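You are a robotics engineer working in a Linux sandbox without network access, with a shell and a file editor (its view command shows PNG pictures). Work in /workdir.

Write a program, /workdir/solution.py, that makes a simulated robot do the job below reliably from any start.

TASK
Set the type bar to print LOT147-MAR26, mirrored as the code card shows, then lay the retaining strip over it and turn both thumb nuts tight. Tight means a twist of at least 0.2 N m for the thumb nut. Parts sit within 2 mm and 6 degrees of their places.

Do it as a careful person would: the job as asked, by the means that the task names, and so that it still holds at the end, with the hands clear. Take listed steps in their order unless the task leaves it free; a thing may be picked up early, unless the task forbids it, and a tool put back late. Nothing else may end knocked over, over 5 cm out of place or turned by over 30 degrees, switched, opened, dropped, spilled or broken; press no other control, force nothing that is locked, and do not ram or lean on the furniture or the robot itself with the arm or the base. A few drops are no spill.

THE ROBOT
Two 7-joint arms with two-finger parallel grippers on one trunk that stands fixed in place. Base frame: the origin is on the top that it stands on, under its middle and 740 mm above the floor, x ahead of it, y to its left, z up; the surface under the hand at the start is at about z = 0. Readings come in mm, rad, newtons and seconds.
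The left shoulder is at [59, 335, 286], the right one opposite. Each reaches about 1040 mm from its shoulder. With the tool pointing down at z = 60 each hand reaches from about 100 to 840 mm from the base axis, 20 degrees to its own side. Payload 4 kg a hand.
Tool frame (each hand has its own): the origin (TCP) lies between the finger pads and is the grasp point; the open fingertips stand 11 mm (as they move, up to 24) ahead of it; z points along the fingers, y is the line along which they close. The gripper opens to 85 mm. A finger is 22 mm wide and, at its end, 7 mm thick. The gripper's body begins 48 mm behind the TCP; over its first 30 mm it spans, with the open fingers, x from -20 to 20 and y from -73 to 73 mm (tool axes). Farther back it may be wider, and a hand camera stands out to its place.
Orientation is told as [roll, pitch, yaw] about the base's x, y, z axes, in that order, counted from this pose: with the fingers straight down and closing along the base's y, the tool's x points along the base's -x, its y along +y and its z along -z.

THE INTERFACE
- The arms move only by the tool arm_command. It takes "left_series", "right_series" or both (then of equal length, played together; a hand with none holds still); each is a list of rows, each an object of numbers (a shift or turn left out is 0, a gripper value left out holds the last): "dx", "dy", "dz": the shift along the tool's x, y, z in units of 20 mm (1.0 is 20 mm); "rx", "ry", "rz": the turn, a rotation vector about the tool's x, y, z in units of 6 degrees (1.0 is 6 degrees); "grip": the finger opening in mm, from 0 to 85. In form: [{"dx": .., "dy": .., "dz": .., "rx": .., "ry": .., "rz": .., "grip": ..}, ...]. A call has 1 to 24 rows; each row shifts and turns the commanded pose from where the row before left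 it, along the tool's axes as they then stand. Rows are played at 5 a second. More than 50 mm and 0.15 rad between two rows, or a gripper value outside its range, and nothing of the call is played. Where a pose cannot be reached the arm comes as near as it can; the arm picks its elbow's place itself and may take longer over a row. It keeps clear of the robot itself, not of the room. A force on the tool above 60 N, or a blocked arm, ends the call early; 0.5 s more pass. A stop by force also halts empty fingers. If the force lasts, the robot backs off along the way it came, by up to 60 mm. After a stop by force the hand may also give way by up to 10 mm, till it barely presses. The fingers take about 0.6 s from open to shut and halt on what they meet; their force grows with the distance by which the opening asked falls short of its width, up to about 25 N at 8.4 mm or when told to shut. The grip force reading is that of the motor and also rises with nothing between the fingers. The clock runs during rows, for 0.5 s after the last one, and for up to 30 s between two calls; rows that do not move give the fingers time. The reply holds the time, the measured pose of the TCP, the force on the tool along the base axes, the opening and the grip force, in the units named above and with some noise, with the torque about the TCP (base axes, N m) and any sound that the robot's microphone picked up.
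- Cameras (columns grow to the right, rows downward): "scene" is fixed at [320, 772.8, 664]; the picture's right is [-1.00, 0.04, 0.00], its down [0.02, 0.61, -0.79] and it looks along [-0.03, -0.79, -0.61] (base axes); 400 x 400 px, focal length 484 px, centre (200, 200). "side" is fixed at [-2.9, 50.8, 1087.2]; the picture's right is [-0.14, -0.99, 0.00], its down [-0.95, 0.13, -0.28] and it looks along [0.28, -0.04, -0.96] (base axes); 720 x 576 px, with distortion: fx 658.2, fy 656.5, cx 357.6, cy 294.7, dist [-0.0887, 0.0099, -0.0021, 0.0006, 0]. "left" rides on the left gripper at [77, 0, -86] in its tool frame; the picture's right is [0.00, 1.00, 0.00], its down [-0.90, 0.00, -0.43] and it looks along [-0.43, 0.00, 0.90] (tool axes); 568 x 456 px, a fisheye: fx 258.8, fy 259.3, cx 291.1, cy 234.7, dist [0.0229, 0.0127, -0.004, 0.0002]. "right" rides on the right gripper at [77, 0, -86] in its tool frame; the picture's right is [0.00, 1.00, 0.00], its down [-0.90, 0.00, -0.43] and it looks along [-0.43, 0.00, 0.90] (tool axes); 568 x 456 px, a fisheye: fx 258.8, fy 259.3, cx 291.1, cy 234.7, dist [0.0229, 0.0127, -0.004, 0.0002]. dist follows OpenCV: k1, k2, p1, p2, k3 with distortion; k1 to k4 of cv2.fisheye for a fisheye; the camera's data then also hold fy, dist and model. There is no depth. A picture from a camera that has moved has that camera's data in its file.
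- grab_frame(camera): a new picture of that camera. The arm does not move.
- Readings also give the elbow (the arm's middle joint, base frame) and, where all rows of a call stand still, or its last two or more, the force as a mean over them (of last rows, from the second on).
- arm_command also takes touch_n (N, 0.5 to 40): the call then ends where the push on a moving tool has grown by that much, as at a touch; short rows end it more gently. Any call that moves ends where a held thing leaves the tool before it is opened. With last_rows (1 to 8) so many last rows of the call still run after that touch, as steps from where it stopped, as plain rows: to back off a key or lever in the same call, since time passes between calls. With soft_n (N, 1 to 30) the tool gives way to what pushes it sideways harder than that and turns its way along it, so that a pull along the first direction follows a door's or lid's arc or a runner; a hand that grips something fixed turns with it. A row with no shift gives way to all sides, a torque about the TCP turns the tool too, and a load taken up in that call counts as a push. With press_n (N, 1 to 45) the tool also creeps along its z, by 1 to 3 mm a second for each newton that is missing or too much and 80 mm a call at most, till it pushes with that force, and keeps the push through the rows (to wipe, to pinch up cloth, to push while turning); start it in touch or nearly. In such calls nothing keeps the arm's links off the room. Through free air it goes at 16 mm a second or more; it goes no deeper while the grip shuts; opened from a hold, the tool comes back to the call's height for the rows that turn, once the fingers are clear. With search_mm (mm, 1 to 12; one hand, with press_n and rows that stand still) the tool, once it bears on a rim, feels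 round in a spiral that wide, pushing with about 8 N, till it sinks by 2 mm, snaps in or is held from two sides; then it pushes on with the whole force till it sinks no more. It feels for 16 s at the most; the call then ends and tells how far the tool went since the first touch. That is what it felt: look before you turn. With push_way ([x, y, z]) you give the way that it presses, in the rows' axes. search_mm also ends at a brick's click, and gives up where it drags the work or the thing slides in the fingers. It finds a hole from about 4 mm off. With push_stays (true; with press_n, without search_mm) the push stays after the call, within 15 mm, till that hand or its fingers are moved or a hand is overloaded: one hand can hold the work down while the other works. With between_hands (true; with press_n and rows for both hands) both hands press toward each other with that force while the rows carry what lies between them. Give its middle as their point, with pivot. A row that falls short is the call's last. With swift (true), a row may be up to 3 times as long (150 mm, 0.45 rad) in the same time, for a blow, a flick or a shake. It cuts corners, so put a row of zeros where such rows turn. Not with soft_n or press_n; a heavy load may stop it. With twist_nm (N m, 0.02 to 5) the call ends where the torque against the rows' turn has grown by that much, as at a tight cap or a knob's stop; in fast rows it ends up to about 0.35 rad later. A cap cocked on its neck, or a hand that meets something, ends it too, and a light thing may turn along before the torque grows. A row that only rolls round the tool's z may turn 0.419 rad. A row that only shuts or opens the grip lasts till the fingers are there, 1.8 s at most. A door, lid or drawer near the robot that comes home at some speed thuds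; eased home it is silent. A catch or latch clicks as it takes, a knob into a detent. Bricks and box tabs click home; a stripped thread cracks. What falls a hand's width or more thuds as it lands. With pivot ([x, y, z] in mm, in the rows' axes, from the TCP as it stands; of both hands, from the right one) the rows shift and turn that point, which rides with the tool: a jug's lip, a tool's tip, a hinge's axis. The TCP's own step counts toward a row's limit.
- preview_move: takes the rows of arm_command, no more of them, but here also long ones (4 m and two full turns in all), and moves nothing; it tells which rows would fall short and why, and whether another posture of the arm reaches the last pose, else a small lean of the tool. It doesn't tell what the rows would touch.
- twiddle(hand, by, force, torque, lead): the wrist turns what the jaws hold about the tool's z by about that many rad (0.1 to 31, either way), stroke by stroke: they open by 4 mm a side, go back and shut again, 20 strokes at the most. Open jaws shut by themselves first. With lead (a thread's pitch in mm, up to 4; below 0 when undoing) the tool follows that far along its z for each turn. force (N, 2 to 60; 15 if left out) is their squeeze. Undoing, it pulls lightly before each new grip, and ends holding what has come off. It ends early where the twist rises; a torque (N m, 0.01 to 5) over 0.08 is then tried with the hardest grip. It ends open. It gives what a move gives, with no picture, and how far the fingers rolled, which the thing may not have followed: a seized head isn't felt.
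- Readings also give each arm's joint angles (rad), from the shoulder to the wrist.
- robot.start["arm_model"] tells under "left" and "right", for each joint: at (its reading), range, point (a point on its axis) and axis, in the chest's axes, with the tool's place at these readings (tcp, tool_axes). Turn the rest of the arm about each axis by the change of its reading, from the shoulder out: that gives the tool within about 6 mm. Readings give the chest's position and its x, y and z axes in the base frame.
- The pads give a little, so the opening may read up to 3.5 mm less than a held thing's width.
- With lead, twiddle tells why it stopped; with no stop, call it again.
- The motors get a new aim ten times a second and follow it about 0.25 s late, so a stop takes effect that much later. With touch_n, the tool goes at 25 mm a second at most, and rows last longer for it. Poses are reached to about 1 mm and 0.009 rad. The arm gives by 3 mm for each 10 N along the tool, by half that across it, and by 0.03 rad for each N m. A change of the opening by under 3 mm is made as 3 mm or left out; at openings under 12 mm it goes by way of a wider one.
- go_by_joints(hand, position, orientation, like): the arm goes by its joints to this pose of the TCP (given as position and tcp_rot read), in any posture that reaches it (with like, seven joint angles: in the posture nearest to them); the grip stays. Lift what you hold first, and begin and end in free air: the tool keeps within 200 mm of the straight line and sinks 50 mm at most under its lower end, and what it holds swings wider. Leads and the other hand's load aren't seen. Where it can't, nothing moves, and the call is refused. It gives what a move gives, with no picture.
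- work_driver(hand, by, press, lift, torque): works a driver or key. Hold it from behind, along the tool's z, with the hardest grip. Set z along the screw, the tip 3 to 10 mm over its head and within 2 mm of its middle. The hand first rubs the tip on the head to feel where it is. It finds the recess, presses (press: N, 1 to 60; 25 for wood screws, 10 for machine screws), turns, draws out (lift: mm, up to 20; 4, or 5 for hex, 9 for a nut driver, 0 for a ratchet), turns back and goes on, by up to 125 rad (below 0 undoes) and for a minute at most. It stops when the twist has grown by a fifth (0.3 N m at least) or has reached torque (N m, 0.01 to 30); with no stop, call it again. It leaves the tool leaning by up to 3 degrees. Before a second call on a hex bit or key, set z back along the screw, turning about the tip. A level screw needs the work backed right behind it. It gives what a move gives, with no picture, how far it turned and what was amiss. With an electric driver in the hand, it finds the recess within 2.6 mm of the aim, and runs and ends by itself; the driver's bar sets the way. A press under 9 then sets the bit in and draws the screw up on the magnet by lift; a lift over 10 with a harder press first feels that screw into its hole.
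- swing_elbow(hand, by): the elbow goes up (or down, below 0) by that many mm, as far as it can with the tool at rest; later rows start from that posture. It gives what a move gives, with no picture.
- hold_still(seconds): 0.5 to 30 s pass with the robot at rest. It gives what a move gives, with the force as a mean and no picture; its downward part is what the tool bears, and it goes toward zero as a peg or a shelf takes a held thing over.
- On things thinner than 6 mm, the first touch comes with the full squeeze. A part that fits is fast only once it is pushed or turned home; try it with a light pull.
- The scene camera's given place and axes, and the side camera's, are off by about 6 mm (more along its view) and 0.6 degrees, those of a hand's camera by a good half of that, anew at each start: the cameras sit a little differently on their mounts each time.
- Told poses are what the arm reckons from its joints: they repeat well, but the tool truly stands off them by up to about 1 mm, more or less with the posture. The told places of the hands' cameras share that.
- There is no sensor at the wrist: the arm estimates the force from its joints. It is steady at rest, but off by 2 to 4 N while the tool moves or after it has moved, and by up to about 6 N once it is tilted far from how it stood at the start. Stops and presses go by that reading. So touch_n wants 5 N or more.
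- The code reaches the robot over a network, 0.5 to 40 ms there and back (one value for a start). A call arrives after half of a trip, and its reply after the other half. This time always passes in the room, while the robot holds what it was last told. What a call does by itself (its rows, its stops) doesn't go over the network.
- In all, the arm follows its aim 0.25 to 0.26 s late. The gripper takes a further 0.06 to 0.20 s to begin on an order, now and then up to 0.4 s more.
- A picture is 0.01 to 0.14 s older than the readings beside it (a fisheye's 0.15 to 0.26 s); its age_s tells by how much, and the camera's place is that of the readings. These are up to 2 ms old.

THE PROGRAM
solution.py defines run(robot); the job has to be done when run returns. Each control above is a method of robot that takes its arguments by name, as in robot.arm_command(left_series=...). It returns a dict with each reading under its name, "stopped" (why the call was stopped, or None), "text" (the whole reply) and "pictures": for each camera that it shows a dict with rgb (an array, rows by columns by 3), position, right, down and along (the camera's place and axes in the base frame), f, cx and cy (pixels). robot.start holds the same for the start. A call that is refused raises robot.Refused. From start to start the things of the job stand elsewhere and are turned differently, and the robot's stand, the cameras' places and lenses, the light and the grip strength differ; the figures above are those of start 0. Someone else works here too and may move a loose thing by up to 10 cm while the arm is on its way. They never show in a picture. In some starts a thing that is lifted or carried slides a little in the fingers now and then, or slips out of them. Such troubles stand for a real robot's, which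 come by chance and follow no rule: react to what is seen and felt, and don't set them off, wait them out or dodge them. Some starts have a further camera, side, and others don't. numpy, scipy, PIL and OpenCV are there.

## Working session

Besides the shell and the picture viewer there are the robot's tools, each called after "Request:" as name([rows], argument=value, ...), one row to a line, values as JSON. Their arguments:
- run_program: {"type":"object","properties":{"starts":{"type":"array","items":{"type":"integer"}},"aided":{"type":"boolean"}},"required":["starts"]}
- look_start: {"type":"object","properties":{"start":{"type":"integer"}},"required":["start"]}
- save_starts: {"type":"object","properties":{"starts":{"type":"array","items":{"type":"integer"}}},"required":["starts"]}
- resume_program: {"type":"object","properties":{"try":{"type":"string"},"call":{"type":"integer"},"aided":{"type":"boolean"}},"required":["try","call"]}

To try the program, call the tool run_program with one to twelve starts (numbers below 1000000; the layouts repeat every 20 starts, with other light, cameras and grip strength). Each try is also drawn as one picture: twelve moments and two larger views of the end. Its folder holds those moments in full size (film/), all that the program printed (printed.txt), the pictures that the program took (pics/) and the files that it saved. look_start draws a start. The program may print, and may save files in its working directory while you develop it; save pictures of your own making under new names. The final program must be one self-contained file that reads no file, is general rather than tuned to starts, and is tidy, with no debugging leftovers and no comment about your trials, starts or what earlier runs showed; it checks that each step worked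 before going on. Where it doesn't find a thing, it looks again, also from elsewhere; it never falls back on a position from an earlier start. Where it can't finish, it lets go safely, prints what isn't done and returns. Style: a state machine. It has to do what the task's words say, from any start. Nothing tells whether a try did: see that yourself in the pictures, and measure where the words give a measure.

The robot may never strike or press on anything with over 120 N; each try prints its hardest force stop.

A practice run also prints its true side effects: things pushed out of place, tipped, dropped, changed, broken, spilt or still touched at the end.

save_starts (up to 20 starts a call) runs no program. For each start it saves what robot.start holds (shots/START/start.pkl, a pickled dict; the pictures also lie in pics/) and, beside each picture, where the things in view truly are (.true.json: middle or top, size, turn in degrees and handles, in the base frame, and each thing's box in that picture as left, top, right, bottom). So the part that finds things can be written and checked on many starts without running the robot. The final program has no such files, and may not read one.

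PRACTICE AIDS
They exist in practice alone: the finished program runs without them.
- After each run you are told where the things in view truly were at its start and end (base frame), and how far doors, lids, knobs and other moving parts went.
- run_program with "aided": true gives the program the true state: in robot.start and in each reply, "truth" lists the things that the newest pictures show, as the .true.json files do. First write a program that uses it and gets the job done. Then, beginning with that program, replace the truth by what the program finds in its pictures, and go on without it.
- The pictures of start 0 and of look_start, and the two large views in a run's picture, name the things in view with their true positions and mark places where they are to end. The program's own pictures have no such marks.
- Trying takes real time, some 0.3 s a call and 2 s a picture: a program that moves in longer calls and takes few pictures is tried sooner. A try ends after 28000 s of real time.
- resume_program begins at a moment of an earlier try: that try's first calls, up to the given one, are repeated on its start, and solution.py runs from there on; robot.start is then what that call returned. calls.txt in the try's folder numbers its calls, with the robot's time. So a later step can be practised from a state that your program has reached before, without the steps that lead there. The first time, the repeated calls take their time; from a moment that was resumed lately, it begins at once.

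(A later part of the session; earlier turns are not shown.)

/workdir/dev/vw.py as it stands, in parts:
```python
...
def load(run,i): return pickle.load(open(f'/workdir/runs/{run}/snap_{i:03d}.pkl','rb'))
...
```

View /workdir/v/a.png

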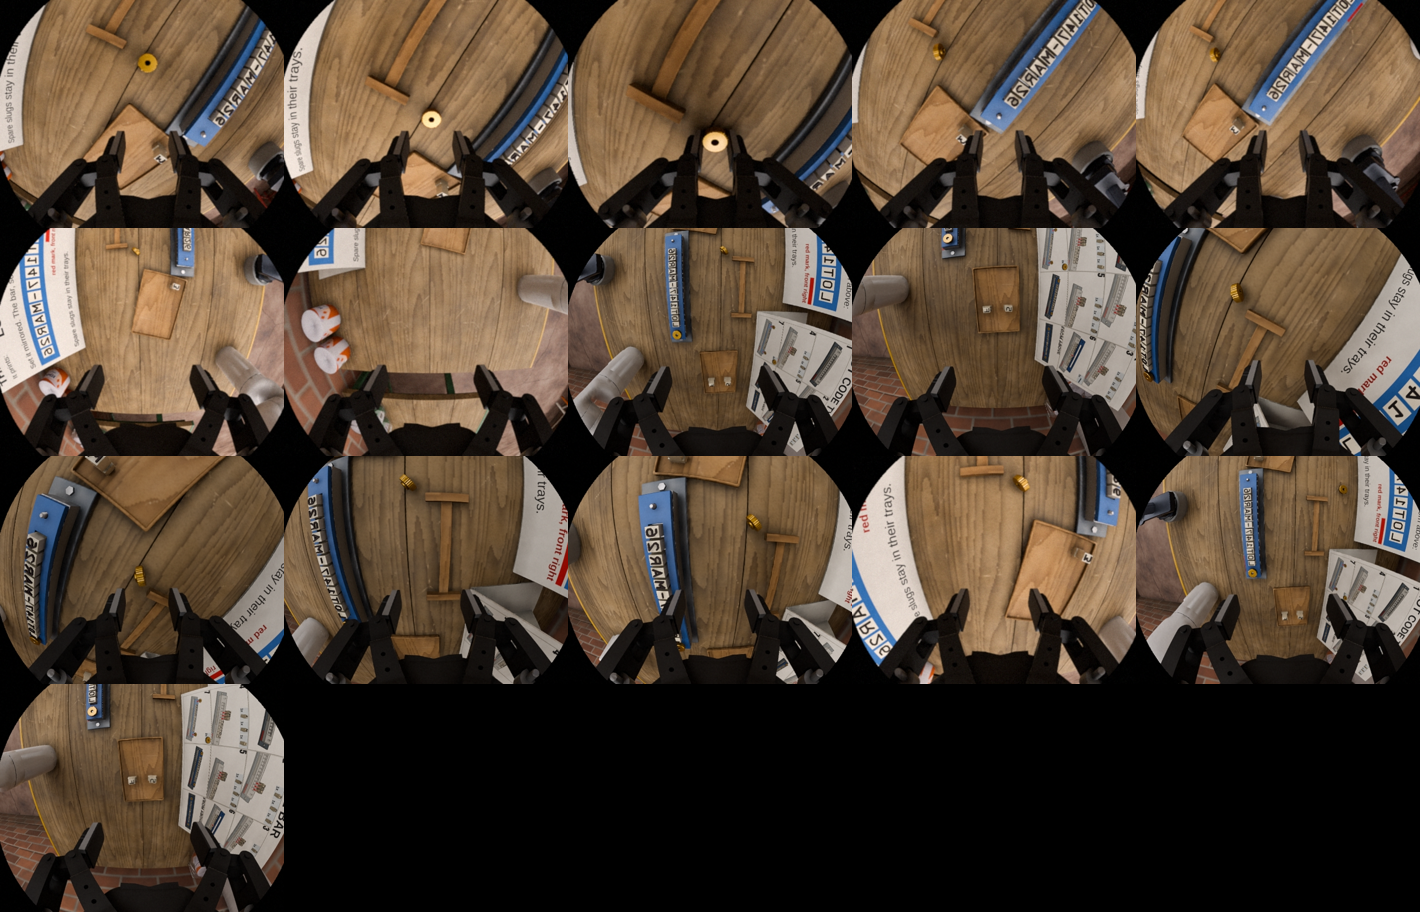

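Request:
run_program(starts=[310,311,312,313,314,315,316,317,318,319])

```text
start 310: the program ran to its end; ended at 955 s after 444 calls; force stops 0; side effects: none; picture: runs/039_start310/film.png
truly, at the start (base frame, mm): letter l slug middle [370.0, -304.0, 21.0], turned -98.0 degrees; letter o slug middle [313.0, -293.0, 21.0], turned -105.0 degrees; letter t slug middle [320.0, 250.0, 21.0], turned 62.0 degrees; figure one slug middle [350.0, 184.0, 21.0], turned -118.0 degrees; figure four slug middle [296.0, -380.0, 21.0], turned -103.0 degrees; figure seven slug middle [342.0, 289.0, 21.0], turned -123.0 degrees; dash slug middle [414.0, 300.0, 21.0], turned -114.0 degrees; letter m slug middle [371.0, 223.0, 21.0], turned -123.0 degrees; letter a slug middle [363.0, 328.0, 21.0], turned -116.0 degrees; letter r slug middle [378.0, -261.0, 21.0], turned 84.0 degrees; figure two slug middle [321.0, -250.0, 21.0], turned 82.0 degrees; figure six slug middle [392.0, 261.0, 21.0], turned -116.0 degrees; retaining strip middle [445.0, -50.0, 16.0], turned -90.0 degrees; thumb nut middle [323.0, -43.0, 6.0], turned -27.0 degrees; thumb nut middle [347.0, -147.0, 6.0], turned -161.0 degrees; type leaflet middle [665.0, -305.0, 133.0], turned -81.0 degrees
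truly, at the end (base frame, mm): letter l slug middle [265.0, -143.0, 39.0], turned -90.0 degrees; letter o slug middle [265.0, -127.0, 39.0], turned -90.0 degrees; letter t slug middle [265.0, -110.0, 39.0], turned -90.0 degrees; figure one slug middle [265.0, -93.0, 39.0], turned -90.0 degrees; figure four slug middle [265.0, -75.0, 39.0], turned -90.0 degrees; figure seven slug middle [265.0, -58.0, 39.0], turned -90.0 degrees; dash slug middle [265.0, -41.0, 39.0], turned -90.0 degrees; letter m slug middle [265.0, -24.0, 39.0], turned -90.0 degrees; letter a slug middle [265.0, -8.0, 39.0], turned -90.0 degrees; letter r slug middle [265.0, 9.0, 39.0], turned -90.0 degrees; figure two slug middle [265.0, 26.0, 39.0], turned -90.0 degrees; figure six slug middle [265.0, 43.0, 39.0], turned -90.0 degrees; retaining strip middle [266.0, -51.0, 38.0], turned -90.0 degrees; thumb nut middle [265.0, 74.0, 48.0], turned -95.0 degrees; thumb nut middle [265.0, -174.0, 48.0], turned 172.0 degrees; figure five slug middle [362.0, -348.0, 21.0], turned -105.0 degrees
the left thumb nut has moved
Done: the type is set and clamped.

start 311: the program ran to its end; ended at 955 s after 439 calls; force stops 0; side effects: none; picture: runs/039_start311/film.png
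truly, at the start (base frame, mm): letter l slug middle [418.0, -326.0, 21.0], turned -79.0 degrees; letter o slug middle [361.0, -333.0, 21.0], turned -86.0 degrees; letter t slug middle [290.0, 232.0, 21.0], turned 102.0 degrees; figure one slug middle [355.0, 201.0, 21.0], turned -78.0 degrees; figure four slug middle [373.0, -421.0, 21.0], turned -84.0 degrees; figure seven slug middle [281.0, 275.0, 21.0], turned -83.0 degrees; dash slug middle [329.0, 330.0, 21.0], turned -74.0 degrees; letter m slug middle [347.0, 244.0, 21.0], turned -83.0 degrees; letter a slug middle [272.0, 318.0, 21.0], turned -76.0 degrees; letter r slug middle [412.0, -282.0, 21.0], turned 103.0 degrees; figure two slug middle [355.0, -290.0, 21.0], turned 101.0 degrees; figure six slug middle [338.0, 287.0, 21.0], turned -76.0 degrees; retaining strip middle [445.0, -50.0, 16.0], turned -90.0 degrees; thumb nut middle [342.0, -92.0, 6.0], turned 138.0 degrees; thumb nut middle [365.0, -2.0, 6.0], turned -121.0 degrees; code card middle [640.0, 162.0, 133.0], turned -105.0 degrees
truly, at the end (base frame, mm): letter l slug middle [265.0, -144.0, 39.0], turned -90.0 degrees; letter o slug middle [265.0, -126.0, 39.0], turned -90.0 degrees; letter t slug middle [265.0, -109.0, 39.0], turned -90.0 degrees; figure one slug middle [265.0, -92.0, 39.0], turned -90.0 degrees; figure four slug middle [265.0, -75.0, 39.0], turned -90.0 degrees; figure seven slug middle [265.0, -59.0, 39.0], turned -89.0 degrees; dash slug middle [265.0, -41.0, 39.0], turned -90.0 degrees; letter m slug middle [265.0, -24.0, 39.0], turned -90.0 degrees; letter a slug middle [265.0, -8.0, 39.0], turned -90.0 degrees; letter r slug middle [265.0, 9.0, 39.0], turned -90.0 degrees; figure two slug middle [265.0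, 27.0, 39.0], turned -90.0 degrees; figure six slug middle [265.0, 44.0, 39.0], turned -90.0 degrees; retaining strip middle [266.0, -50.0, 38.0], turned -90.0 degrees; thumb nut middle [265.0, -174.0, 48.0], turned 71.0 degrees; thumb nut middle [265.0, 74.0, 48.0], turned -158.0 degrees; letter f slug middle [367.0, -377.0, 21.0], turned -81.0 degrees
Done: the type is set and clamped.

start 312: the program ran to its end; ended at 942 s after 434 calls; force stops 0; side effects: none; picture: runs/039_start312/film.png
truly, at the start (base frame, mm): letter l slug middle [431.0, -295.0, 21.0], turned -103.0 degrees; letter o slug middle [375.0, -280.0, 21.0], turned -110.0 degrees; letter t slug middle [371.0, 207.0, 21.0], turned 92.0 degrees; figure one slug middle [429.0, 163.0, 21.0], turned -88.0 degrees; figure four slug middle [352.0, -365.0, 21.0], turned -108.0 degrees; figure seven slug middle [370.0, 251.0, 21.0], turned -93.0 degrees; dash slug middle [428.0, 295.0, 21.0], turned -84.0 degrees; letter m slug middle [429.0, 207.0, 21.0], turned -93.0 degrees; letter a slug middle [370.0, 295.0, 21.0], turned -86.0 degrees; letter r slug middle [443.0, -253.0, 21.0], turned 79.0 degrees; figure two slug middle [387.0, -237.0, 21.0], turned 77.0 degrees; figure six slug middle [428.0, 251.0, 21.0], turned -86.0 degrees; retaining strip middle [445.0, -50.0, 16.0], turned -90.0 degrees; thumb nut middle [264.0, 224.0, 6.0], turned 88.0 degrees; thumb nut middle [317.0, 39.0, 6.0], turned 52.0 degrees; figure three slug middle [371.0, 163.0, 21.0], turned -91.0 degrees
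truly, at the end (base frame, mm): letter l slug middle [265.0, -143.0, 39.0], turned -90.0 degrees; letter o slug middle [265.0, -126.0, 39.0], turned -90.0 degrees; letter t slug middle [265.0, -110.0, 39.0], turned -90.0 degrees; figure one slug middle [265.0, -93.0, 39.0], turned -89.0 degrees; figure four slug middle [265.0, -75.0, 39.0], turned -91.0 degrees; figure seven slug middle [265.0, -58.0, 39.0], turned -91.0 degrees; dash slug middle [265.0, -41.0, 39.0], turned -90.0 degrees; letter m slug middle [265.0, -25.0, 39.0], turned -90.0 degrees; letter a slug middle [265.0, -8.0, 39.0], turned -90.0 degrees; letter r slug middle [265.0, 9.0, 39.0], turned -91.0 degrees; figure two slug middle [265.0, 27.0, 39.0], turned -90.0 degrees; figure six slug middle [265.0, 43.0, 39.0], turned -90.0 degrees; retaining strip middle [265.0, -51.0, 38.0], turned -90.0 degrees; thumb nut middle [265.0, 74.0, 48.0], turned 53.0 degrees; thumb nut middle [265.0, -174.0, 48.0], turned -39.0 degrees; figure five slug middle [419.0, -338.0, 21.0], turned -110.0 degrees
Done: the type is set and clamped.

start 313: the program ran to its end; ended at 965 s after 459 calls; force stops 0; side effects: none; picture: runs/039_start313/film.png
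truly, at the start (base frame, mm): letter l slug middle [394.0, -314.0, 21.0], turned -56.0 degrees; letter o slug middle [344.0, -344.0, 21.0], turned -63.0 degrees; letter t slug middle [308.0, 235.0, 21.0], turned 83.0 degrees; figure one slug middle [359.0, 183.0, 21.0], turned -97.0 degrees; figure four slug middle [390.0, -419.0, 21.0], turned -61.0 degrees; figure seven slug middle [314.0, 279.0, 21.0], turned -102.0 degrees; dash slug middle [377.0, 314.0, 21.0], turned -93.0 degrees; letter m slug middle [365.0, 227.0, 21.0], turned -102.0 degrees; letter a slug middle [320.0, 322.0, 21.0], turned -95.0 degrees; letter r slug middle [371.0, -276.0, 21.0], turned 126.0 degrees; figure two slug middle [321.0, -306.0, 21.0], turned 124.0 degrees; figure six slug middle [371.0, 271.0, 21.0], turned -95.0 degrees; retaining strip middle [445.0, -50.0, 16.0], turned -90.0 degrees; thumb nut middle [529.0, 74.0, 6.0], turned 169.0 degrees; thumb nut middle [466.0, 133.0, 6.0], turned 7.0 degrees; figure three slug middle [302.0, 191.0, 21.0], turned -100.0 degrees
truly, at the end (base frame, mm): letter l slug middle [265.0, -144.0, 39.0], turned -90.0 degrees; letter o slug middle [265.0, -126.0, 39.0], turned -90.0 degrees; letter t slug middle [265.0, -110.0, 39.0], turned -90.0 degrees; figure one slug middle [265.0, -93.0, 39.0], turned -90.0 degrees; figure four slug middle [265.0, -75.0, 39.0], turned -90.0 degrees; figure seven slug middle [265.0, -58.0, 39.0], turned -91.0 degrees; dash slug middle [265.0, -42.0, 39.0], turned -90.0 degrees; letter m slug middle [265.0, -24.0, 39.0], turned -90.0 degrees; letter a slug middle [265.0, -7.0, 39.0], turned -90.0 degrees; letter r slug middle [265.0, 9.0, 39.0], turned -90.0 degrees; figure two slug middle [265.0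, 26.0, 39.0], turned -90.0 degrees; figure six slug middle [265.0, 43.0, 39.0], turned -90.0 degrees; retaining strip middle [266.0, -51.0, 38.0], turned -90.0 degrees; thumb nut middle [265.0, -174.0, 48.0], turned 131.0 degrees; thumb nut middle [265.0, 74.0, 48.0], turned -33.0 degrees; letter f slug middle [367.0, -381.0, 21.0], turned -58.0 degrees
the slug 7 has shifted in the fingers
the slug - has shifted in the fingers
Done: the type is set and clamped.

start 314: the program ran to its end; ended at 1016 s after 464 calls; force stops 0; side effects: none; picture: runs/039_start314/film.png
truly, at the start (base frame, mm): letter l slug middle [281.0, -305.0, 21.0], turned -81.0 degrees; letter o slug middle [223.0, -311.0, 21.0], turned -88.0 degrees; letter t slug middle [345.0, 181.0, 21.0], turned 101.0 degrees; figure one slug middle [410.0, 148.0, 21.0], turned -79.0 degrees; figure four slug middle [233.0, -398.0, 21.0], turned -86.0 degrees; figure seven slug middle [338.0, 225.0, 21.0], turned -84.0 degrees; dash slug middle [387.0, 278.0, 21.0], turned -75.0 degrees; letter m slug middle [402.0, 191.0, 21.0], turned -84.0 degrees; letter a slug middle [330.0, 268.0, 21.0], turned -77.0 degrees; letter r slug middle [276.0, -261.0, 21.0], turned 101.0 degrees; figure two slug middle [218.0, -267.0, 21.0], turned 99.0 degrees; figure six slug middle [395.0, 234.0, 21.0], turned -77.0 degrees; retaining strip middle [395.0, -50.0, 16.0], turned -90.0 degrees; thumb nut middle [110.0, 56.0, 6.0], turned 33.0 degrees; thumb nut middle [336.0, -184.0, 6.0], turned -116.0 degrees; code card middle [593.0, 165.0, 133.0], turned -89.0 degrees
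truly, at the end (base frame, mm): letter l slug middle [215.0, -144.0, 39.0], turned -90.0 degrees; letter o slug middle [215.0, -126.0, 39.0], turned -91.0 degrees; letter t slug middle [215.0, -110.0, 39.0], turned -90.0 degrees; figure one slug middle [215.0, -93.0, 39.0], turned -90.0 degrees; figure four slug middle [215.0, -76.0, 39.0], turned -90.0 degrees; figure seven slug middle [215.0, -58.0, 39.0], turned -90.0 degrees; dash slug middle [215.0, -42.0, 39.0], turned -90.0 degrees; letter m slug middle [215.0, -24.0, 39.0], turned -90.0 degrees; letter a slug middle [215.0, -8.0, 39.0], turned -90.0 degrees; letter r slug middle [215.0, 9.0, 39.0], turned -90.0 degrees; figure two slug middle [215.0, 27.0, 39.0], turned -90.0 degrees; figure six slug middle [215.0, 43.0, 39.0], turned -90.0 degrees; retaining strip middle [215.0, -50.0, 38.0], turned -90.0 degrees; thumb nut middle [215.0, 74.0, 48.0], turned -23.0 degrees; thumb nut middle [215.0, -174.0, 48.0], turned -139.0 degrees; figure five slug middle [286.0, -348.0, 21.0], turned -88.0 degrees
Done: the type is set and clamped.

start 315: the program ran to its end; ended at 977 s after 458 calls; force stops 0; side effects: none; picture: runs/039_start315/film.png
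truly, at the start (base frame, mm): letter l slug middle [283.0, -347.0, 21.0], turned -92.0 degrees; letter o slug middle [225.0, -342.0, 21.0], turned -99.0 degrees; letter t slug middle [309.0, 190.0, 21.0], turned 89.0 degrees; figure one slug middle [366.0, 144.0, 21.0], turned -91.0 degrees; figure four slug middle [217.0, -429.0, 21.0], turned -97.0 degrees; figure seven slug middle [311.0, 234.0, 21.0], turned -96.0 degrees; dash slug middle [370.0, 276.0, 21.0], turned -87.0 degrees; letter m slug middle [367.0, 188.0, 21.0], turned -96.0 degrees; letter a slug middle [312.0, 278.0, 21.0], turned -89.0 degrees; letter r slug middle [286.0, -303.0, 21.0], turned 90.0 degrees; figure two slug middle [229.0, -298.0, 21.0], turned 88.0 degrees; figure six slug middle [369.0, 232.0, 21.0], turned -89.0 degrees; retaining strip middle [395.0, -50.0, 16.0], turned -90.0 degrees; thumb nut middle [460.0, -12.0, 6.0], turned -125.0 degrees; thumb nut middle [285.0, -109.0, 6.0], turned 68.0 degrees; type leaflet middle [648.0, -286.0, 133.0], turned -95.0 degrees
truly, at the end (base frame, mm): letter l slug middle [215.0, -144.0, 39.0], turned -91.0 degrees; letter o slug middle [215.0, -127.0, 39.0], turned -90.0 degrees; letter t slug middle [215.0, -110.0, 39.0], turned -90.0 degrees; figure one slug middle [215.0, -93.0, 39.0], turned -90.0 degrees; figure four slug middle [215.0, -75.0, 39.0], turned -90.0 degrees; figure seven slug middle [215.0, -58.0, 39.0], turned -90.0 degrees; dash slug middle [215.0, -42.0, 39.0], turned -90.0 degrees; letter m slug middle [215.0, -24.0, 39.0], turned -90.0 degrees; letter a slug middle [215.0, -7.0, 39.0], turned -90.0 degrees; letter r slug middle [215.0, 9.0, 39.0], turned -90.0 degrees; figure two slug middle [215.0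, 26.0, 39.0], turned -90.0 degrees; figure six slug middle [215.0, 44.0, 39.0], turned -90.0 degrees; retaining strip middle [215.0, -50.0, 38.0], turned -90.0 degrees; thumb nut middle [215.0, 74.0, 48.0], turned -63.0 degrees; thumb nut middle [215.0, -174.0, 48.0], turned 11.0 degrees; figure five slug middle [279.0, -391.0, 21.0], turned -99.0 degrees
Done: the type is set and clamped.

start 316: the program ran to its end; ended at 944 s after 442 calls; force stops 0; side effects: none; picture: runs/039_start316/film.png
truly, at the start (base frame, mm): letter l slug middle [264.0, -249.0, 21.0], turned -75.0 degrees; letter o slug middle [208.0, -262.0, 21.0], turned -82.0 degrees; letter t slug middle [297.0, 245.0, 21.0], turned 87.0 degrees; figure one slug middle [352.0, 196.0, 21.0], turned -93.0 degrees; figure four slug middle [227.0, -348.0, 21.0], turned -80.0 degrees; figure seven slug middle [301.0, 288.0, 21.0], turned -98.0 degrees; dash slug middle [362.0, 328.0, 21.0], turned -89.0 degrees; letter m slug middle [355.0, 240.0, 21.0], turned -98.0 degrees; letter a slug middle [304.0, 332.0, 21.0], turned -91.0 degrees; letter r slug middle [255.0, -206.0, 21.0], turned 107.0 degrees; figure two slug middle [198.0, -219.0, 21.0], turned 105.0 degrees; figure six slug middle [358.0, 284.0, 21.0], turned -91.0 degrees; retaining strip middle [345.0, 0.0, 16.0], turned -90.0 degrees; thumb nut middle [169.0, 223.0, 6.0], turned -84.0 degrees; thumb nut middle [269.0, -133.0, 6.0], turned -68.0 degrees; code card middle [581.0, 203.0, 133.0], turned -82.0 degrees
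truly, at the end (base frame, mm): letter l slug middle [165.0, -93.0, 39.0], turned -90.0 degrees; letter o slug middle [165.0, -76.0, 39.0], turned -90.0 degrees; letter t slug middle [165.0, -60.0, 39.0], turned -90.0 degrees; figure one slug middle [165.0, -43.0, 39.0], turned -90.0 degrees; figure four slug middle [165.0, -25.0, 39.0], turned -90.0 degrees; figure seven slug middle [165.0, -8.0, 39.0], turned -90.0 degrees; dash slug middle [165.0, 8.0, 39.0], turned -90.0 degrees; letter m slug middle [165.0, 26.0, 39.0], turned -91.0 degrees; letter a slug middle [165.0, 42.0, 39.0], turned -90.0 degrees; letter r slug middle [165.0, 59.0, 39.0], turned -90.0 degrees; figure two slug middle [165.0, 76.0, 39.0], turned -90.0 degrees; figure six slug middle [165.0, 93.0, 39.0], turned -90.0 degrees; retaining strip middle [166.0, 0.0, 38.0], turned -90.0 degrees; thumb nut middle [165.0, 124.0, 48.0], turned -55.0 degrees; thumb nut middle [165.0, -124.0, 48.0], turned -97.0 degrees; four pack middle [605.0, -620.0, 51.0], turned -90.0 degrees
Done: the type is set and clamped.

start 317: the program ran to its end; ended at 916 s after 429 calls; force stops 0; side effects: none; picture: runs/039_start317/film.png
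truly, at the start (base frame, mm): letter l slug middle [396.0, -327.0, 21.0], turned -72.0 degrees; letter o slug middle [341.0, -342.0, 21.0], turned -79.0 degrees; letter t slug middle [278.0, 203.0, 21.0], turned 106.0 degrees; figure one slug middle [346.0, 175.0, 21.0], turned -74.0 degrees; figure four slug middle [364.0, -427.0, 21.0], turned -77.0 degrees; figure seven slug middle [267.0, 246.0, 21.0], turned -79.0 degrees; dash slug middle [312.0, 303.0, 21.0], turned -70.0 degrees; letter m slug middle [334.0, 218.0, 21.0], turned -79.0 degrees; letter a slug middle [256.0, 288.0, 21.0], turned -72.0 degrees; letter r slug middle [385.0, -284.0, 21.0], turned 110.0 degrees; figure two slug middle [329.0, -300.0, 21.0], turned 108.0 degrees; figure six slug middle [323.0, 260.0, 21.0], turned -72.0 degrees; retaining strip middle [445.0, -50.0, 16.0], turned -90.0 degrees; thumb nut middle [372.0, 78.0, 6.0], turned 166.0 degrees; thumb nut middle [515.0, -327.0, 6.0], turned -42.0 degrees; type leaflet middle [689.0, -305.0, 133.0], turned -94.0 degrees
truly, at the end (base frame, mm): letter l slug middle [265.0, -143.0, 39.0], turned -90.0 degrees; letter o slug middle [265.0, -126.0, 39.0], turned -90.0 degrees; letter t slug middle [265.0, -110.0, 39.0], turned -90.0 degrees; figure one slug middle [265.0, -93.0, 39.0], turned -90.0 degrees; figure four slug middle [265.0, -75.0, 39.0], turned -90.0 degrees; figure seven slug middle [265.0, -59.0, 39.0], turned -89.0 degrees; dash slug middle [265.0, -41.0, 39.0], turned -90.0 degrees; letter m slug middle [265.0, -24.0, 39.0], turned -89.0 degrees; letter a slug middle [265.0, -7.0, 39.0], turned -90.0 degrees; letter r slug middle [265.0, 10.0, 39.0], turned -90.0 degrees; figure two slug middle [265.0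, 26.0, 39.0], turned -90.0 degrees; figure six slug middle [265.0, 43.0, 39.0], turned -90.0 degrees; retaining strip middle [266.0, -50.0, 38.0], turned -90.0 degrees; thumb nut middle [265.0, 74.0, 48.0], turned 132.0 degrees; thumb nut middle [265.0, -174.0, 48.0], turned -97.0 degrees; letter f slug middle [352.0, -385.0, 21.0], turned -74.0 degrees
Done: the type is set and clamped.

start 318: the program ran to its end; ended at 978 s after 436 calls; force stops 0; side effects: none; picture: runs/039_start318/film.png
truly, at the start (base frame, mm): letter l slug middle [339.0, -234.0, 21.0], turned -65.0 degrees; letter o slug middle [285.0, -255.0, 21.0], turned -72.0 degrees; letter t slug middle [381.0, 280.0, 21.0], turned 91.0 degrees; figure one slug middle [439.0, 236.0, 21.0], turned -89.0 degrees; figure four slug middle [318.0, -337.0, 21.0], turned -70.0 degrees; figure seven slug middle [381.0, 324.0, 21.0], turned -94.0 degrees; dash slug middle [439.0, 368.0, 21.0], turned -85.0 degrees; letter m slug middle [439.0, 280.0, 21.0], turned -94.0 degrees; letter a slug middle [381.0, 368.0, 21.0], turned -87.0 degrees; letter r slug middle [322.0, -193.0, 21.0], turned 117.0 degrees; figure two slug middle [268.0, -215.0, 21.0], turned 115.0 degrees; figure six slug middle [439.0, 324.0, 21.0], turned -87.0 degrees; retaining strip middle [445.0, 50.0, 16.0], turned -90.0 degrees; thumb nut middle [287.0, 280.0, 6.0], turned -137.0 degrees; thumb nut middle [342.0, 109.0, 6.0], turned -165.0 degrees; type leaflet middle [638.0, -197.0, 133.0], turned -94.0 degrees
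truly, at the end (base frame, mm): letter l slug middle [265.0, -44.0, 39.0], turned -90.0 degrees; letter o slug middle [265.0, -27.0, 39.0], turned -90.0 degrees; letter t slug middle [265.0, -9.0, 39.0], turned -90.0 degrees; figure one slug middle [265.0, 7.0, 39.0], turned -89.0 degrees; figure four slug middle [265.0, 24.0, 39.0], turned -90.0 degrees; figure seven slug middle [265.0, 41.0, 39.0], turned -90.0 degrees; dash slug middle [265.0, 58.0, 39.0], turned -90.0 degrees; letter m slug middle [265.0, 75.0, 39.0], turned -90.0 degrees; letter a slug middle [265.0, 92.0, 39.0], turned -90.0 degrees; letter r slug middle [265.0, 109.0, 39.0], turned -90.0 degrees; figure two slug middle [265.0, 127.0, 39.0], turned -90.0 degrees; figure six slug middle [265.0, 143.0, 39.0], turned -90.0 degrees; retaining strip middle [265.0, 50.0, 38.0], turned -90.0 degrees; thumb nut middle [265.0, 174.0, 48.0], turned -171.0 degrees; thumb nut middle [265.0, -74.0, 48.0], turned 132.0 degrees; letter f slug middle [301.0, -296.0, 21.0], turned -67.0 degrees
Done: the type is set and clamped.

start 319: the program ran to its end; ended at 1050 s after 481 calls; force stops 0; side effects: none; picture: runs/039_start319/film.png
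truly, at the start (base frame, mm): letter l slug middle [275.0, -312.0, 21.0], turned -50.0 degrees; letter o slug middle [228.0, -346.0, 21.0], turned -57.0 degrees; letter t slug middle [341.0, 187.0, 21.0], turned 84.0 degrees; figure one slug middle [393.0, 136.0, 21.0], turned -96.0 degrees; figure four slug middle [280.0, -417.0, 21.0], turned -55.0 degrees; figure seven slug middle [347.0, 231.0, 21.0], turned -101.0 degrees; dash slug middle [410.0, 267.0, 21.0], turned -92.0 degrees; letter m slug middle [399.0, 179.0, 21.0], turned -101.0 degrees; letter a slug middle [352.0, 274.0, 21.0], turned -94.0 degrees; letter r slug middle [248.0, -276.0, 21.0], turned 132.0 degrees; figure two slug middle [202.0, -311.0, 21.0], turned 130.0 degrees; figure six slug middle [404.0, 223.0, 21.0], turned -94.0 degrees; retaining strip middle [395.0, -50.0, 16.0], turned -90.0 degrees; thumb nut middle [458.0, -11.0, 6.0], turned 149.0 degrees; thumb nut middle [212.0, 145.0, 6.0], turned -88.0 degrees; code card middle [601.0, 190.0, 133.0], turned -90.0 degrees
truly, at the end (base frame, mm): letter l slug middle [215.0, -143.0, 39.0], turned -90.0 degrees; letter o slug middle [215.0, -126.0, 39.0], turned -90.0 degrees; letter t slug middle [215.0, -110.0, 39.0], turned -90.0 degrees; figure one slug middle [215.0, -93.0, 39.0], turned -90.0 degrees; figure four slug middle [215.0, -75.0, 39.0], turned -90.0 degrees; figure seven slug middle [215.0, -58.0, 39.0], turned -90.0 degrees; dash slug middle [215.0, -41.0, 39.0], turned -90.0 degrees; letter m slug middle [215.0, -25.0, 39.0], turned -90.0 degrees; letter a slug middle [215.0, -7.0, 39.0], turned -90.0 degrees; letter r slug middle [215.0, 9.0, 39.0], turned -90.0 degrees; figure two slug middle [215.0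, 26.0, 39.0], turned -91.0 degrees; figure six slug middle [215.0, 43.0, 39.0], turned -90.0 degrees; retaining strip middle [215.0, -51.0, 38.0], turned -90.0 degrees; thumb nut middle [215.0, -174.0, 48.0], turned -174.0 degrees; thumb nut middle [215.0, 74.0, 48.0], turned -90.0 degrees; letter f slug middle [254.0, -382.0, 21.0], turned -52.0 degrees
the right thumb nut has shifted in the fingers
the left hand was stopped: stopped in row 6 (left hand): the held thing left the tool; the commanded pose is now the measured one
Done: the type is set and clamped.
```

```bash
cd /workdir; cp solution.py final_v1.py; python - <<'E'
import pickle,glob
f=sorted(glob.glob('/workdir/runs/036_start211/view_*.pkl'))[-1]
d=pickle.load(open(f,'rb'))
for t in d['truth']:
    if 'nut' in t['name']: print(t)
E
cat runs/037_start211/printed.txt | head -8; sed -n '50,120p' runs/010_start0/printed.txt | cut -c1-110 | grep -v snap | head -60
```

```text
{'name': 'thumb nut', 'centre': [265.0, -174.0, 48.0], 'size': [26.0, 26.0, 12.0], 'yaw': 114.0, 'tilt': 0, 'foot_top_z': [42.0, 54.0]}
{'name': 'thumb nut', 'centre': [265.0, 74.0, 48.0], 'size': [26.0, 26.0, 12.0], 'yaw': -146.0, 'tilt': 0, 'foot_top_z': [42.0, 54.0]}
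start yaw [114.0] hand 124.7 w 32.9 0.0  None None
shut yaw [114.0] hand 124.7 w 25.7 22.9  None None
open yaw [114.0] hand 124.7 w 32.9 0.1  None None
tw0.16 yaw [114.0] hand 123.4 w 38.8 0.1 the twist at the wrist rose to the torqu 0.017 3
tw0.18 yaw [114.0] hand 73.2 w 38.8 0.1  0.908 1
tw0.20 yaw [114.0] hand 74.1 w 38.8 0.1  0.908 2
tw0.22 yaw [113.0] hand 71.0 w 39.1 0.1  0.908 2
tw0.24 yaw [113.0] hand 103.9 w 38.8 0.0  0.908 2
  part11 [215.4, -123.7, 66.0] -111.3 F [0.0, 1.5, -0.6] T [-0.18, 0.02, 0.16] w 25.6 25.2 t 446.8  [("right j
  part11 [215.6, -123.7, 66.0] -125.3 F [-0.3, 1.3, 0.4] T [-0.19, -0.18, 0.01] w 25.6 24.6 t 447.6  [("right 
   TRUE thumb nut [215.0, -124.0, 49.0] 110.0 0
back [214.8, -123.7, 67.2] -55.1 F [-0.2, -0.5, 2.4] T [-0.07, -0.14, 0.07] w 25.6 24.7 t 451.5  [("right join
  part12 [214.9, -123.6, 66.7] -69.3 F [2.1, 0.9, 1.4] T [-0.1, 0.11, 0.15] w 25.6 25.0 t 452.2  [("right join
   TRUE thumb nut [215.0, -124.0, 49.0] 97.0 0
  part12 [215.2, -123.5, 66.4] -83.5 F [-1.3, 1.3, 0.1] T [-0.22, -0.29, 0.08] w 25.6 24.6 t 453.0  [("right j
   TRUE thumb nut [215.0, -124.0, 49.0] 83.0 0
  part12 [215.3, -123.5, 66.4] -97.5 F [-0.3, 0.8, -1.4] T [-0.09, -0.12, 0.22] w 25.6 24.6 t 453.8  [("right 
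   TRUE thumb nut [215.0, -124.0, 49.0] 69.0 0
  part12 [215.5, -123.5, 66.3] -111.4 F [-0.5, 0.2, -0.8] T [-0.03, -0.17, -0.04] w 25.6 25.1 t 454.6  [("righ
   TRUE thumb nut [215.0, -124.0, 49.0] 55.0 0
  part12 [215.6, -123.5, 66.3] -125.4 F [0.9, 0.2, 0.8] T [-0.08, -0.03, 0.09] w 25.6 24.4 t 455.5  [("right j
   TRUE thumb nut [215.0, -124.0, 49.0] 41.0 0
   TRUE thumb nut [215.0, -124.0, 49.0] 41.0 0
back [215.1, -124.1, 66.5] -55.1 F [-2.5, 0.1, 0.5] T [-0.23, -0.38, 0.03] w 25.6 25.0 t 458.2  [("right joint
  part13 [215.0, -123.9, 66.4] -69.5 F [-0.4, 1.6, 0.7] T [-0.29, -0.23, 0.15] w 25.6 24.5 t 459.0  [("right j
   TRUE thumb nut [215.0, -124.0, 49.0] 28.0 0
  part13 [215.0, -123.8, 66.4] -83.3 F [-0.5, 0.3, 0.3] T [0.01, -0.06, -0.03] w 25.6 24.9 t 459.8  [("right j
   TRUE thumb nut [215.0, -124.0, 48.0] 15.0 0
  part13 [215.1, -123.7, 66.4] -97.2 F [-1.7, 1.3, -0.4] T [-0.19, -0.3, -0.04] w 25.6 24.9 t 460.6  [("right 
   TRUE thumb nut [215.0, -124.0, 48.0] 2.0 0
  part13 [215.1, -123.7, 66.4] -111.3 F [0.4, -0.3, 0.5] T [-0.18, -0.02, 0.13] w 25.6 24.5 t 461.4  [("right 
   TRUE thumb nut [215.0, -124.0, 48.0] -12.0 0
  part13 [215.2, -123.7, 66.4] -125.4 F [1.1, -0.3, -0.5] T [-0.02, 0.02, 0.02] w 25.6 24.7 t 462.1  [("right 
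   TRUE thumb nut [215.0, -124.0, 48.0] -26.0 0
   TRUE thumb nut [215.0, -124.0, 48.0] -26.0 0
back [214.7, -123.5, 66.4] -55.2 F [-1.8, 0.8, 0.4] T [-0.18, -0.32, 0.2] w 25.6 25.1 t 465.1  [("right joints
  part14 [214.7, -123.4, 66.3] -69.5 F [-1.4, 0.8, 0.0] T [-0.04, -0.37, 0.2] w 25.6 25.4 t 466.0  [("right jo
   TRUE thumb nut [215.0, -124.0, 48.0] -40.0 0
  part14 [214.8, -123.2, 66.3] -83.1 F [0.6, 1.2, -1.2] T [-0.06, -0.07, 0.19] w 25.6 24.4 t 466.8  [("right j
   TRUE thumb nut [215.0, -124.0, 48.0] -53.0 0
  part14 [215.0, -123.6, 66.3] -96.8 F [-1.2, 2.6, 0.7] T [-0.07, -0.28, 0.26] w 25.6 24.6 t 467.6  [("right j
   TRUE thumb nut [215.0, -124.0, 48.0] -61.0 0
  part14 [215.1, -123.5, 66.3] -111.2 F [0.1, 2.0, -0.5] T [-0.17, -0.19, 0.11] w 25.9 25.2 t 468.4  [("right 
   TRUE thumb nut [215.0, -124.0, 48.0] -63.0 0
  part14 [215.0, -123.9, 66.3] -125.2 F [-1.5, 0.0, 0.9] T [-0.15, -0.31, 0.23] w 25.6 25.0 t 469.3  [("right 
   TRUE thumb nut [215.0, -124.0, 48.0] -64.0 0
   TRUE thumb nut [215.0, -124.0, 48.0] -64.0 0
back [214.7, -123.6, 66.4] -55.1 F [-2.9, 0.2, 1.8] T [-0.21, -0.27, 0.11] w 25.6 24.5 t 472.1  [("right joint
  part15 [214.6, -123.1, 66.3] -69.1 F [-1.2, 1.2, 0.2] T [-0.03, -0.15, 0.22] w 25.6 25.0 t 472.9  [("right j
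   TRUE thumb nut [215.0, -124.0, 48.0] -64.0 0
  part15 [214.9, -123.7, 66.3] -83.2 F [-0.1, 0.7, 1.8] T [-0.08, -0.24, 0.24] w 25.9 24.8 t 473.7  [("right j
   TRUE thumb nut [215.0, -124.0, 48.0] -65.0 0
  part15 [215.0, -123.2, 66.3] -97.2 F [0.7, 0.9, -2.0] T [-0.09, -0.08, 0.22] w 25.6 25.1 t 474.4  [("right j
   TRUE thumb nut [215.0, -124.0, 48.0] -65.0 0
  part15 [215.1, -123.5, 66.3] -110.9 F [0.1, -0.2, 0.0] T [0.03, -0.21, 0.18] w 25.9 24.4 t 475.2  [("right j
   TRUE thumb nut [215.0, -124.0, 48.0] -66.0 0
```

```bash
cd /workdir && cmp solution.py final_v1.py && echo same && wc -l solution.py && python -c "import ast;ast.parse(open('solution.py').read());print('ok')" && grep -n -i -E "open\(|truth|pickle|imwrite|\.save\(|start [0-9]|trial|debug|run [0-9]" solution.py | head -20
```

```text
same
1969 solution.py
ok
360:    field, trials = grid(*(half + reach), 1.0) + edges[0, 0, 2] * UP, []
367:        trials.append((score[i, j], place.shifted(i - reach, j - reach)))
368:    return max(trials, key=lambda trial: trial[0])[1]
601:    half, trials = 40, []
609:        trials.append((score[i, j], score[i, j] / np.sum(shadows), index, Place(middle + [i - reach, j - reach, 0], turn)))
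610:    return max(trials, key=lambda trial: trial[0])[1:]
```

```bash
cd /workdir && ls && sed -n 1,200p solution.py
```

```text
dev
final_v1.py
mk.sh
pics
runs
shots
solution.py
src
src_bak1
src_bak2
src_bak3
src_bak4
start0
v
"""Sets LOT147-MAR26 in the type bar, lays the retaining strip over it and tightens both thumb nuts.

Everything is found with the two hand cameras, whose mounts are calibrated on the empty bar.
Lengths are in mm and angles in degrees, in the base frame unless a name says otherwise.
"""
import itertools
import math
from contextlib import suppress
from dataclasses import dataclass, replace
from functools import lru_cache

import cv2
import numpy as np
from scipy import ndimage
from scipy.cluster.hierarchy import fclusterdata
from scipy.optimize import least_squares
from scipy.spatial.transform import Rotation

CODE = "LOT147-MAR26"

# The bar's x axis runs from its last pocket to its first one, at the robot's right; slugs and strip lie alike.
BAR_SIZE, BAR_TOP, PLATE_SIZE, PLATE_TOP = (283.6, 44.2), 34.0, (330.0, 66.0), 12.0
POCKET_SIZE, POCKET_PITCH, POCKET_FLOOR = (15.3, 25.2), 17.0, 22.0
STUD_X, STUD_TOP = 123.5, 50.0
SLUG_THICK, SLUG_HEAD, SLUG_FOOT, SLUG_LEDGE, SLUG_HIGH, GLYPH_Z = 14.0, 18.0, 24.0, 12.0, 34.0, 33.2
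TRAY_SIZE, TRAY_RIM, TRAY_FLOOR, TRAY_TOP = (190.0, 125.0), 6.0, 4.0, 10.0
STRIP_SIZE, STRIP_THICK, WINDOW_SIZE, REST_SIZE, REST_TOP = (282.0, 42.0), 8.0, (205.8, 19.5), (172.0, 60.0), 12.0
NUT_WIDE, NUT_HIGH, NUT_BORE, NUT_COLLAR, THREAD_PITCH = 26.0, 12.0, 6.0, (13.0, 3.0), 1.0
CARD_HIGH, CARD_LEAN = 265.0, 0.36

# The strokes of each sign as it prints, on a grid of 4 by 6 units of 2 mm.
FONT = {
    "L": [[(0, 6), (0, 0), (4, 0)]],
    "O": [[(1, 0), (0, 1), (0, 5), (1, 6), (3, 6), (4, 5), (4, 1), (3, 0), (1, 0)]],
    "T": [[(0, 6), (4, 6)], [(2, 6), (2, 0)]],
    "M": [[(0, 0), (0, 6), (2, 2.6), (4, 6), (4, 0)]],
    "A": [[(0, 0), (2, 6), (4, 0)], [(0.7, 2), (3.3, 2)]],
    "R": [[(0, 0), (0, 6), (3, 6), (4, 5), (4, 4), (3, 3), (0, 3)], [(2, 3), (4, 0)]],
    "F": [[(4, 6), (0, 6), (0, 0)], [(0, 3), (3, 3)]],
    "-": [[(0, 3), (4, 3)]],
    "1": [[(0.5, 4.5), (2, 6), (2, 0)], [(0.3, 0), (3.7, 0)]],
    "2": [[(0, 5), (1, 6), (3, 6), (4, 5), (4, 4), (0, 0), (4, 0)]],
    "3": [[(0, 6), (4, 6), (2, 3.5), (3, 3.5), (4, 2.5), (4, 1), (3, 0), (0, 0)]],
    "4": [[(3, 0), (3, 6), (0, 2), (4, 2)]],
    "5": [[(4, 6), (0, 6), (0, 3.5), (3, 3.5), (4, 2.5), (4, 1), (3, 0), (0, 0)]],
    "6": [[(3.5, 6), (1.5, 6), (0, 4), (0, 1), (1, 0), (3, 0), (4, 1), (4, 2.5), (3, 3.5), (0, 3.5)]],
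    "7": [[(0, 6), (4, 6), (1.5, 0)]],
}
SYMMETRIC = "O-"


# ---------------------------------------------------------------- geometry

UP = np.array([0.0, 0.0, 1.0])
TOOL_DOWN = np.diag([-1.0, 1.0, -1.0])
CAMERA_AT = np.array([77.0, 0.0, -86.0])


def about_y(angle):
    c, s = math.cos(math.radians(angle)), math.sin(math.radians(angle))
    return np.array([[c, 0, s], [0, 1, 0], [-s, 0, c]])


def about_z(angle):
    c, s = math.cos(math.radians(angle)), math.sin(math.radians(angle))
    return np.array([[c, -s, 0], [s, c, 0], [0, 0, 1]])


def wrapped(angle, period=360.0):
    return (angle + period / 2) % period - period / 2


def apart(a, b):
    """The level distance of two points."""
    return math.hypot(a[0] - b[0], a[1] - b[1])


@dataclass(frozen=True, eq=False)
class Place:
    """Where a thing stands: the middle of its underside and its turn about the vertical."""
    p: np.ndarray
    yaw: float = 0.0
    is_flat: bool = True

    def point(self, local):
        return self.p + np.asarray(local, float) @ about_z(self.yaw).T

    def local(self, point):
        return (np.asarray(point, float) - self.p) @ about_z(self.yaw)

    def shifted(self, x=0.0, y=0.0, z=0.0):
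        return Place(self.point([x, y, z]), self.yaw)


@dataclass(frozen=True, eq=False)
class Pose:
    """A pose of the tool: pointing down, turned by yaw, then tilted about its closing line (camera up)."""
    p: np.ndarray
    yaw: float
    tilt: float = 0.0

    @property
    def axes(self):
        return about_z(self.yaw) @ TOOL_DOWN @ about_y(self.tilt)

    def raised(self, by):
        return replace(self, p=self.p + by * UP)

    def at_least(self, height):
        return self.raised(max(0.0, height - self.p[2]))

    def toward(self, other, part):
        return Pose(self.p + part * (other.p - self.p), self.yaw + part * (other.yaw - self.yaw),
                    self.tilt + part * (other.tilt - self.tilt))


def line(start, end, step=45.0, turn=8.0):
    """Poses from start (left out) to end, in steps of at most that shift and turn."""
    count = max(1, math.ceil(np.linalg.norm(end.p - start.p) / step),
                math.ceil(math.hypot(end.yaw - start.yaw, end.tilt - start.tilt) / turn))
    return [start.toward(end, (i + 1) / count) for i in range(count)]


def grid(half_x, half_y, step):
    """Points of a level grid about the origin, x by y by 3."""
    nx, ny = round(half_x / step), round(half_y / step)
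    x, y = np.meshgrid(np.arange(-nx, nx + 1) * step, np.arange(-ny, ny + 1) * step, indexing="ij")
    return np.dstack([x, y, np.zeros_like(x)]).astype(float)


def outline(size, pieces=(1, 1), centre=0.0):
    """The edges of a level rectangle, anticlockwise and cut into pieces, as pairs of points."""
    corners = np.array([(-1, -1, 0), (1, -1, 0), (1, 1, 0), (-1, 1, 0)]) * [size[0] / 2, size[1] / 2, 0]
    corners += [centre, 0, 0]
    edges = []
    for i in range(4):
        marks = np.linspace(corners[i], corners[(i + 1) % 4], pieces[i % 2] + 1)
        edges += zip(marks[:-1], marks[1:])
    return np.array(edges)


def block(size, bottom, top):
    """The corners of an upright box."""
    return np.concatenate([outline(size)[:, 0] + height * UP for height in (bottom, top)])


def drum(wide, bottom, top):
    """Points round the two ends of an upright cylinder."""
    return np.array([about_z(turn) @ [wide / 2, 0.0, height] for turn in range(0, 360, 18) for height in (bottom, top)])


def along(edges, count=10):
    part = np.linspace(0.1, 0.9, count)[None, :, None]
    return edges[:, :1] * (1 - part) + edges[:, 1:] * part


def box_gap(points, place, size):
    """The level distance of points from a rectangle, below 0 inside it."""
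    over = np.abs(place.local(points)[..., :2]) - np.asarray(size) / 2
    return np.linalg.norm(np.maximum(over, 0), axis=-1) + np.minimum(over.max(axis=-1), 0)


def pocket_x(index):
    return ((len(CODE) - 1) / 2 - index) * POCKET_PITCH


def tip_ahead(opening):
    """How far the fingertips stand ahead of the TCP."""
    return float(np.interp(opening, [0, 18, 26, 42, 60, 85], [24.0, 24.4, 24.1, 22.6, 19.2, 11.0]))


@lru_cache(maxsize=None)
def hand_hull(opening):
    """Points on the outside of fingers, gripper, cameras and wrist, in the tool frame."""
    tip, half = tip_ahead(opening), opening / 2
    points = [(x, side * y, tip - back) for back, thick in ((0, 7.5), (9, 8), (18, 10), (28, 17), (40, 27))
              for x in (-11, -4, 4, 11) for side in (-1, 1) for y in (half, half + thick)]
    blocks = [((-20, 20), 70, (-48, -78)), ((70, 97), 15, (-76, -112)), ((82,), 48, (-130, -155)),
              ((-58,), 18, (-80, -102, -125))]
    points += [(x, y, z) for xs, wide, zs in blocks for x in xs for y in np.linspace(-wide, wide, 3 + wide // 12) for z in zs]
    points += [(46 * math.cos(a), 46 * math.sin(a), z) for a in np.arange(8) * math.pi / 4 for z in (-95, -125, -190, -290)]
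    return np.array(points, float)


# ---------------------------------------------------------------- vision

def sample(image, pixels):
    """The image at these (column, row) pairs."""
    count = pixels.size // 2
    rows = np.resize(pixels.astype(np.float32), (count // 256 + 1, 256, 2))
    values = cv2.remap(image, rows, None, cv2.INTER_LINEAR, borderMode=cv2.BORDER_REPLICATE)
    return values.reshape((-1,) + image.shape[2:])[:count].reshape(pixels.shape[:-1] + image.shape[2:])


class Eye:
    """What is known of one hand's camera: the error of its mount and its colours for wood and paper."""

    def __init__(self):
        self.mount = np.zeros(6)
        self.wood, self.paper = -0.45, 0.0
```

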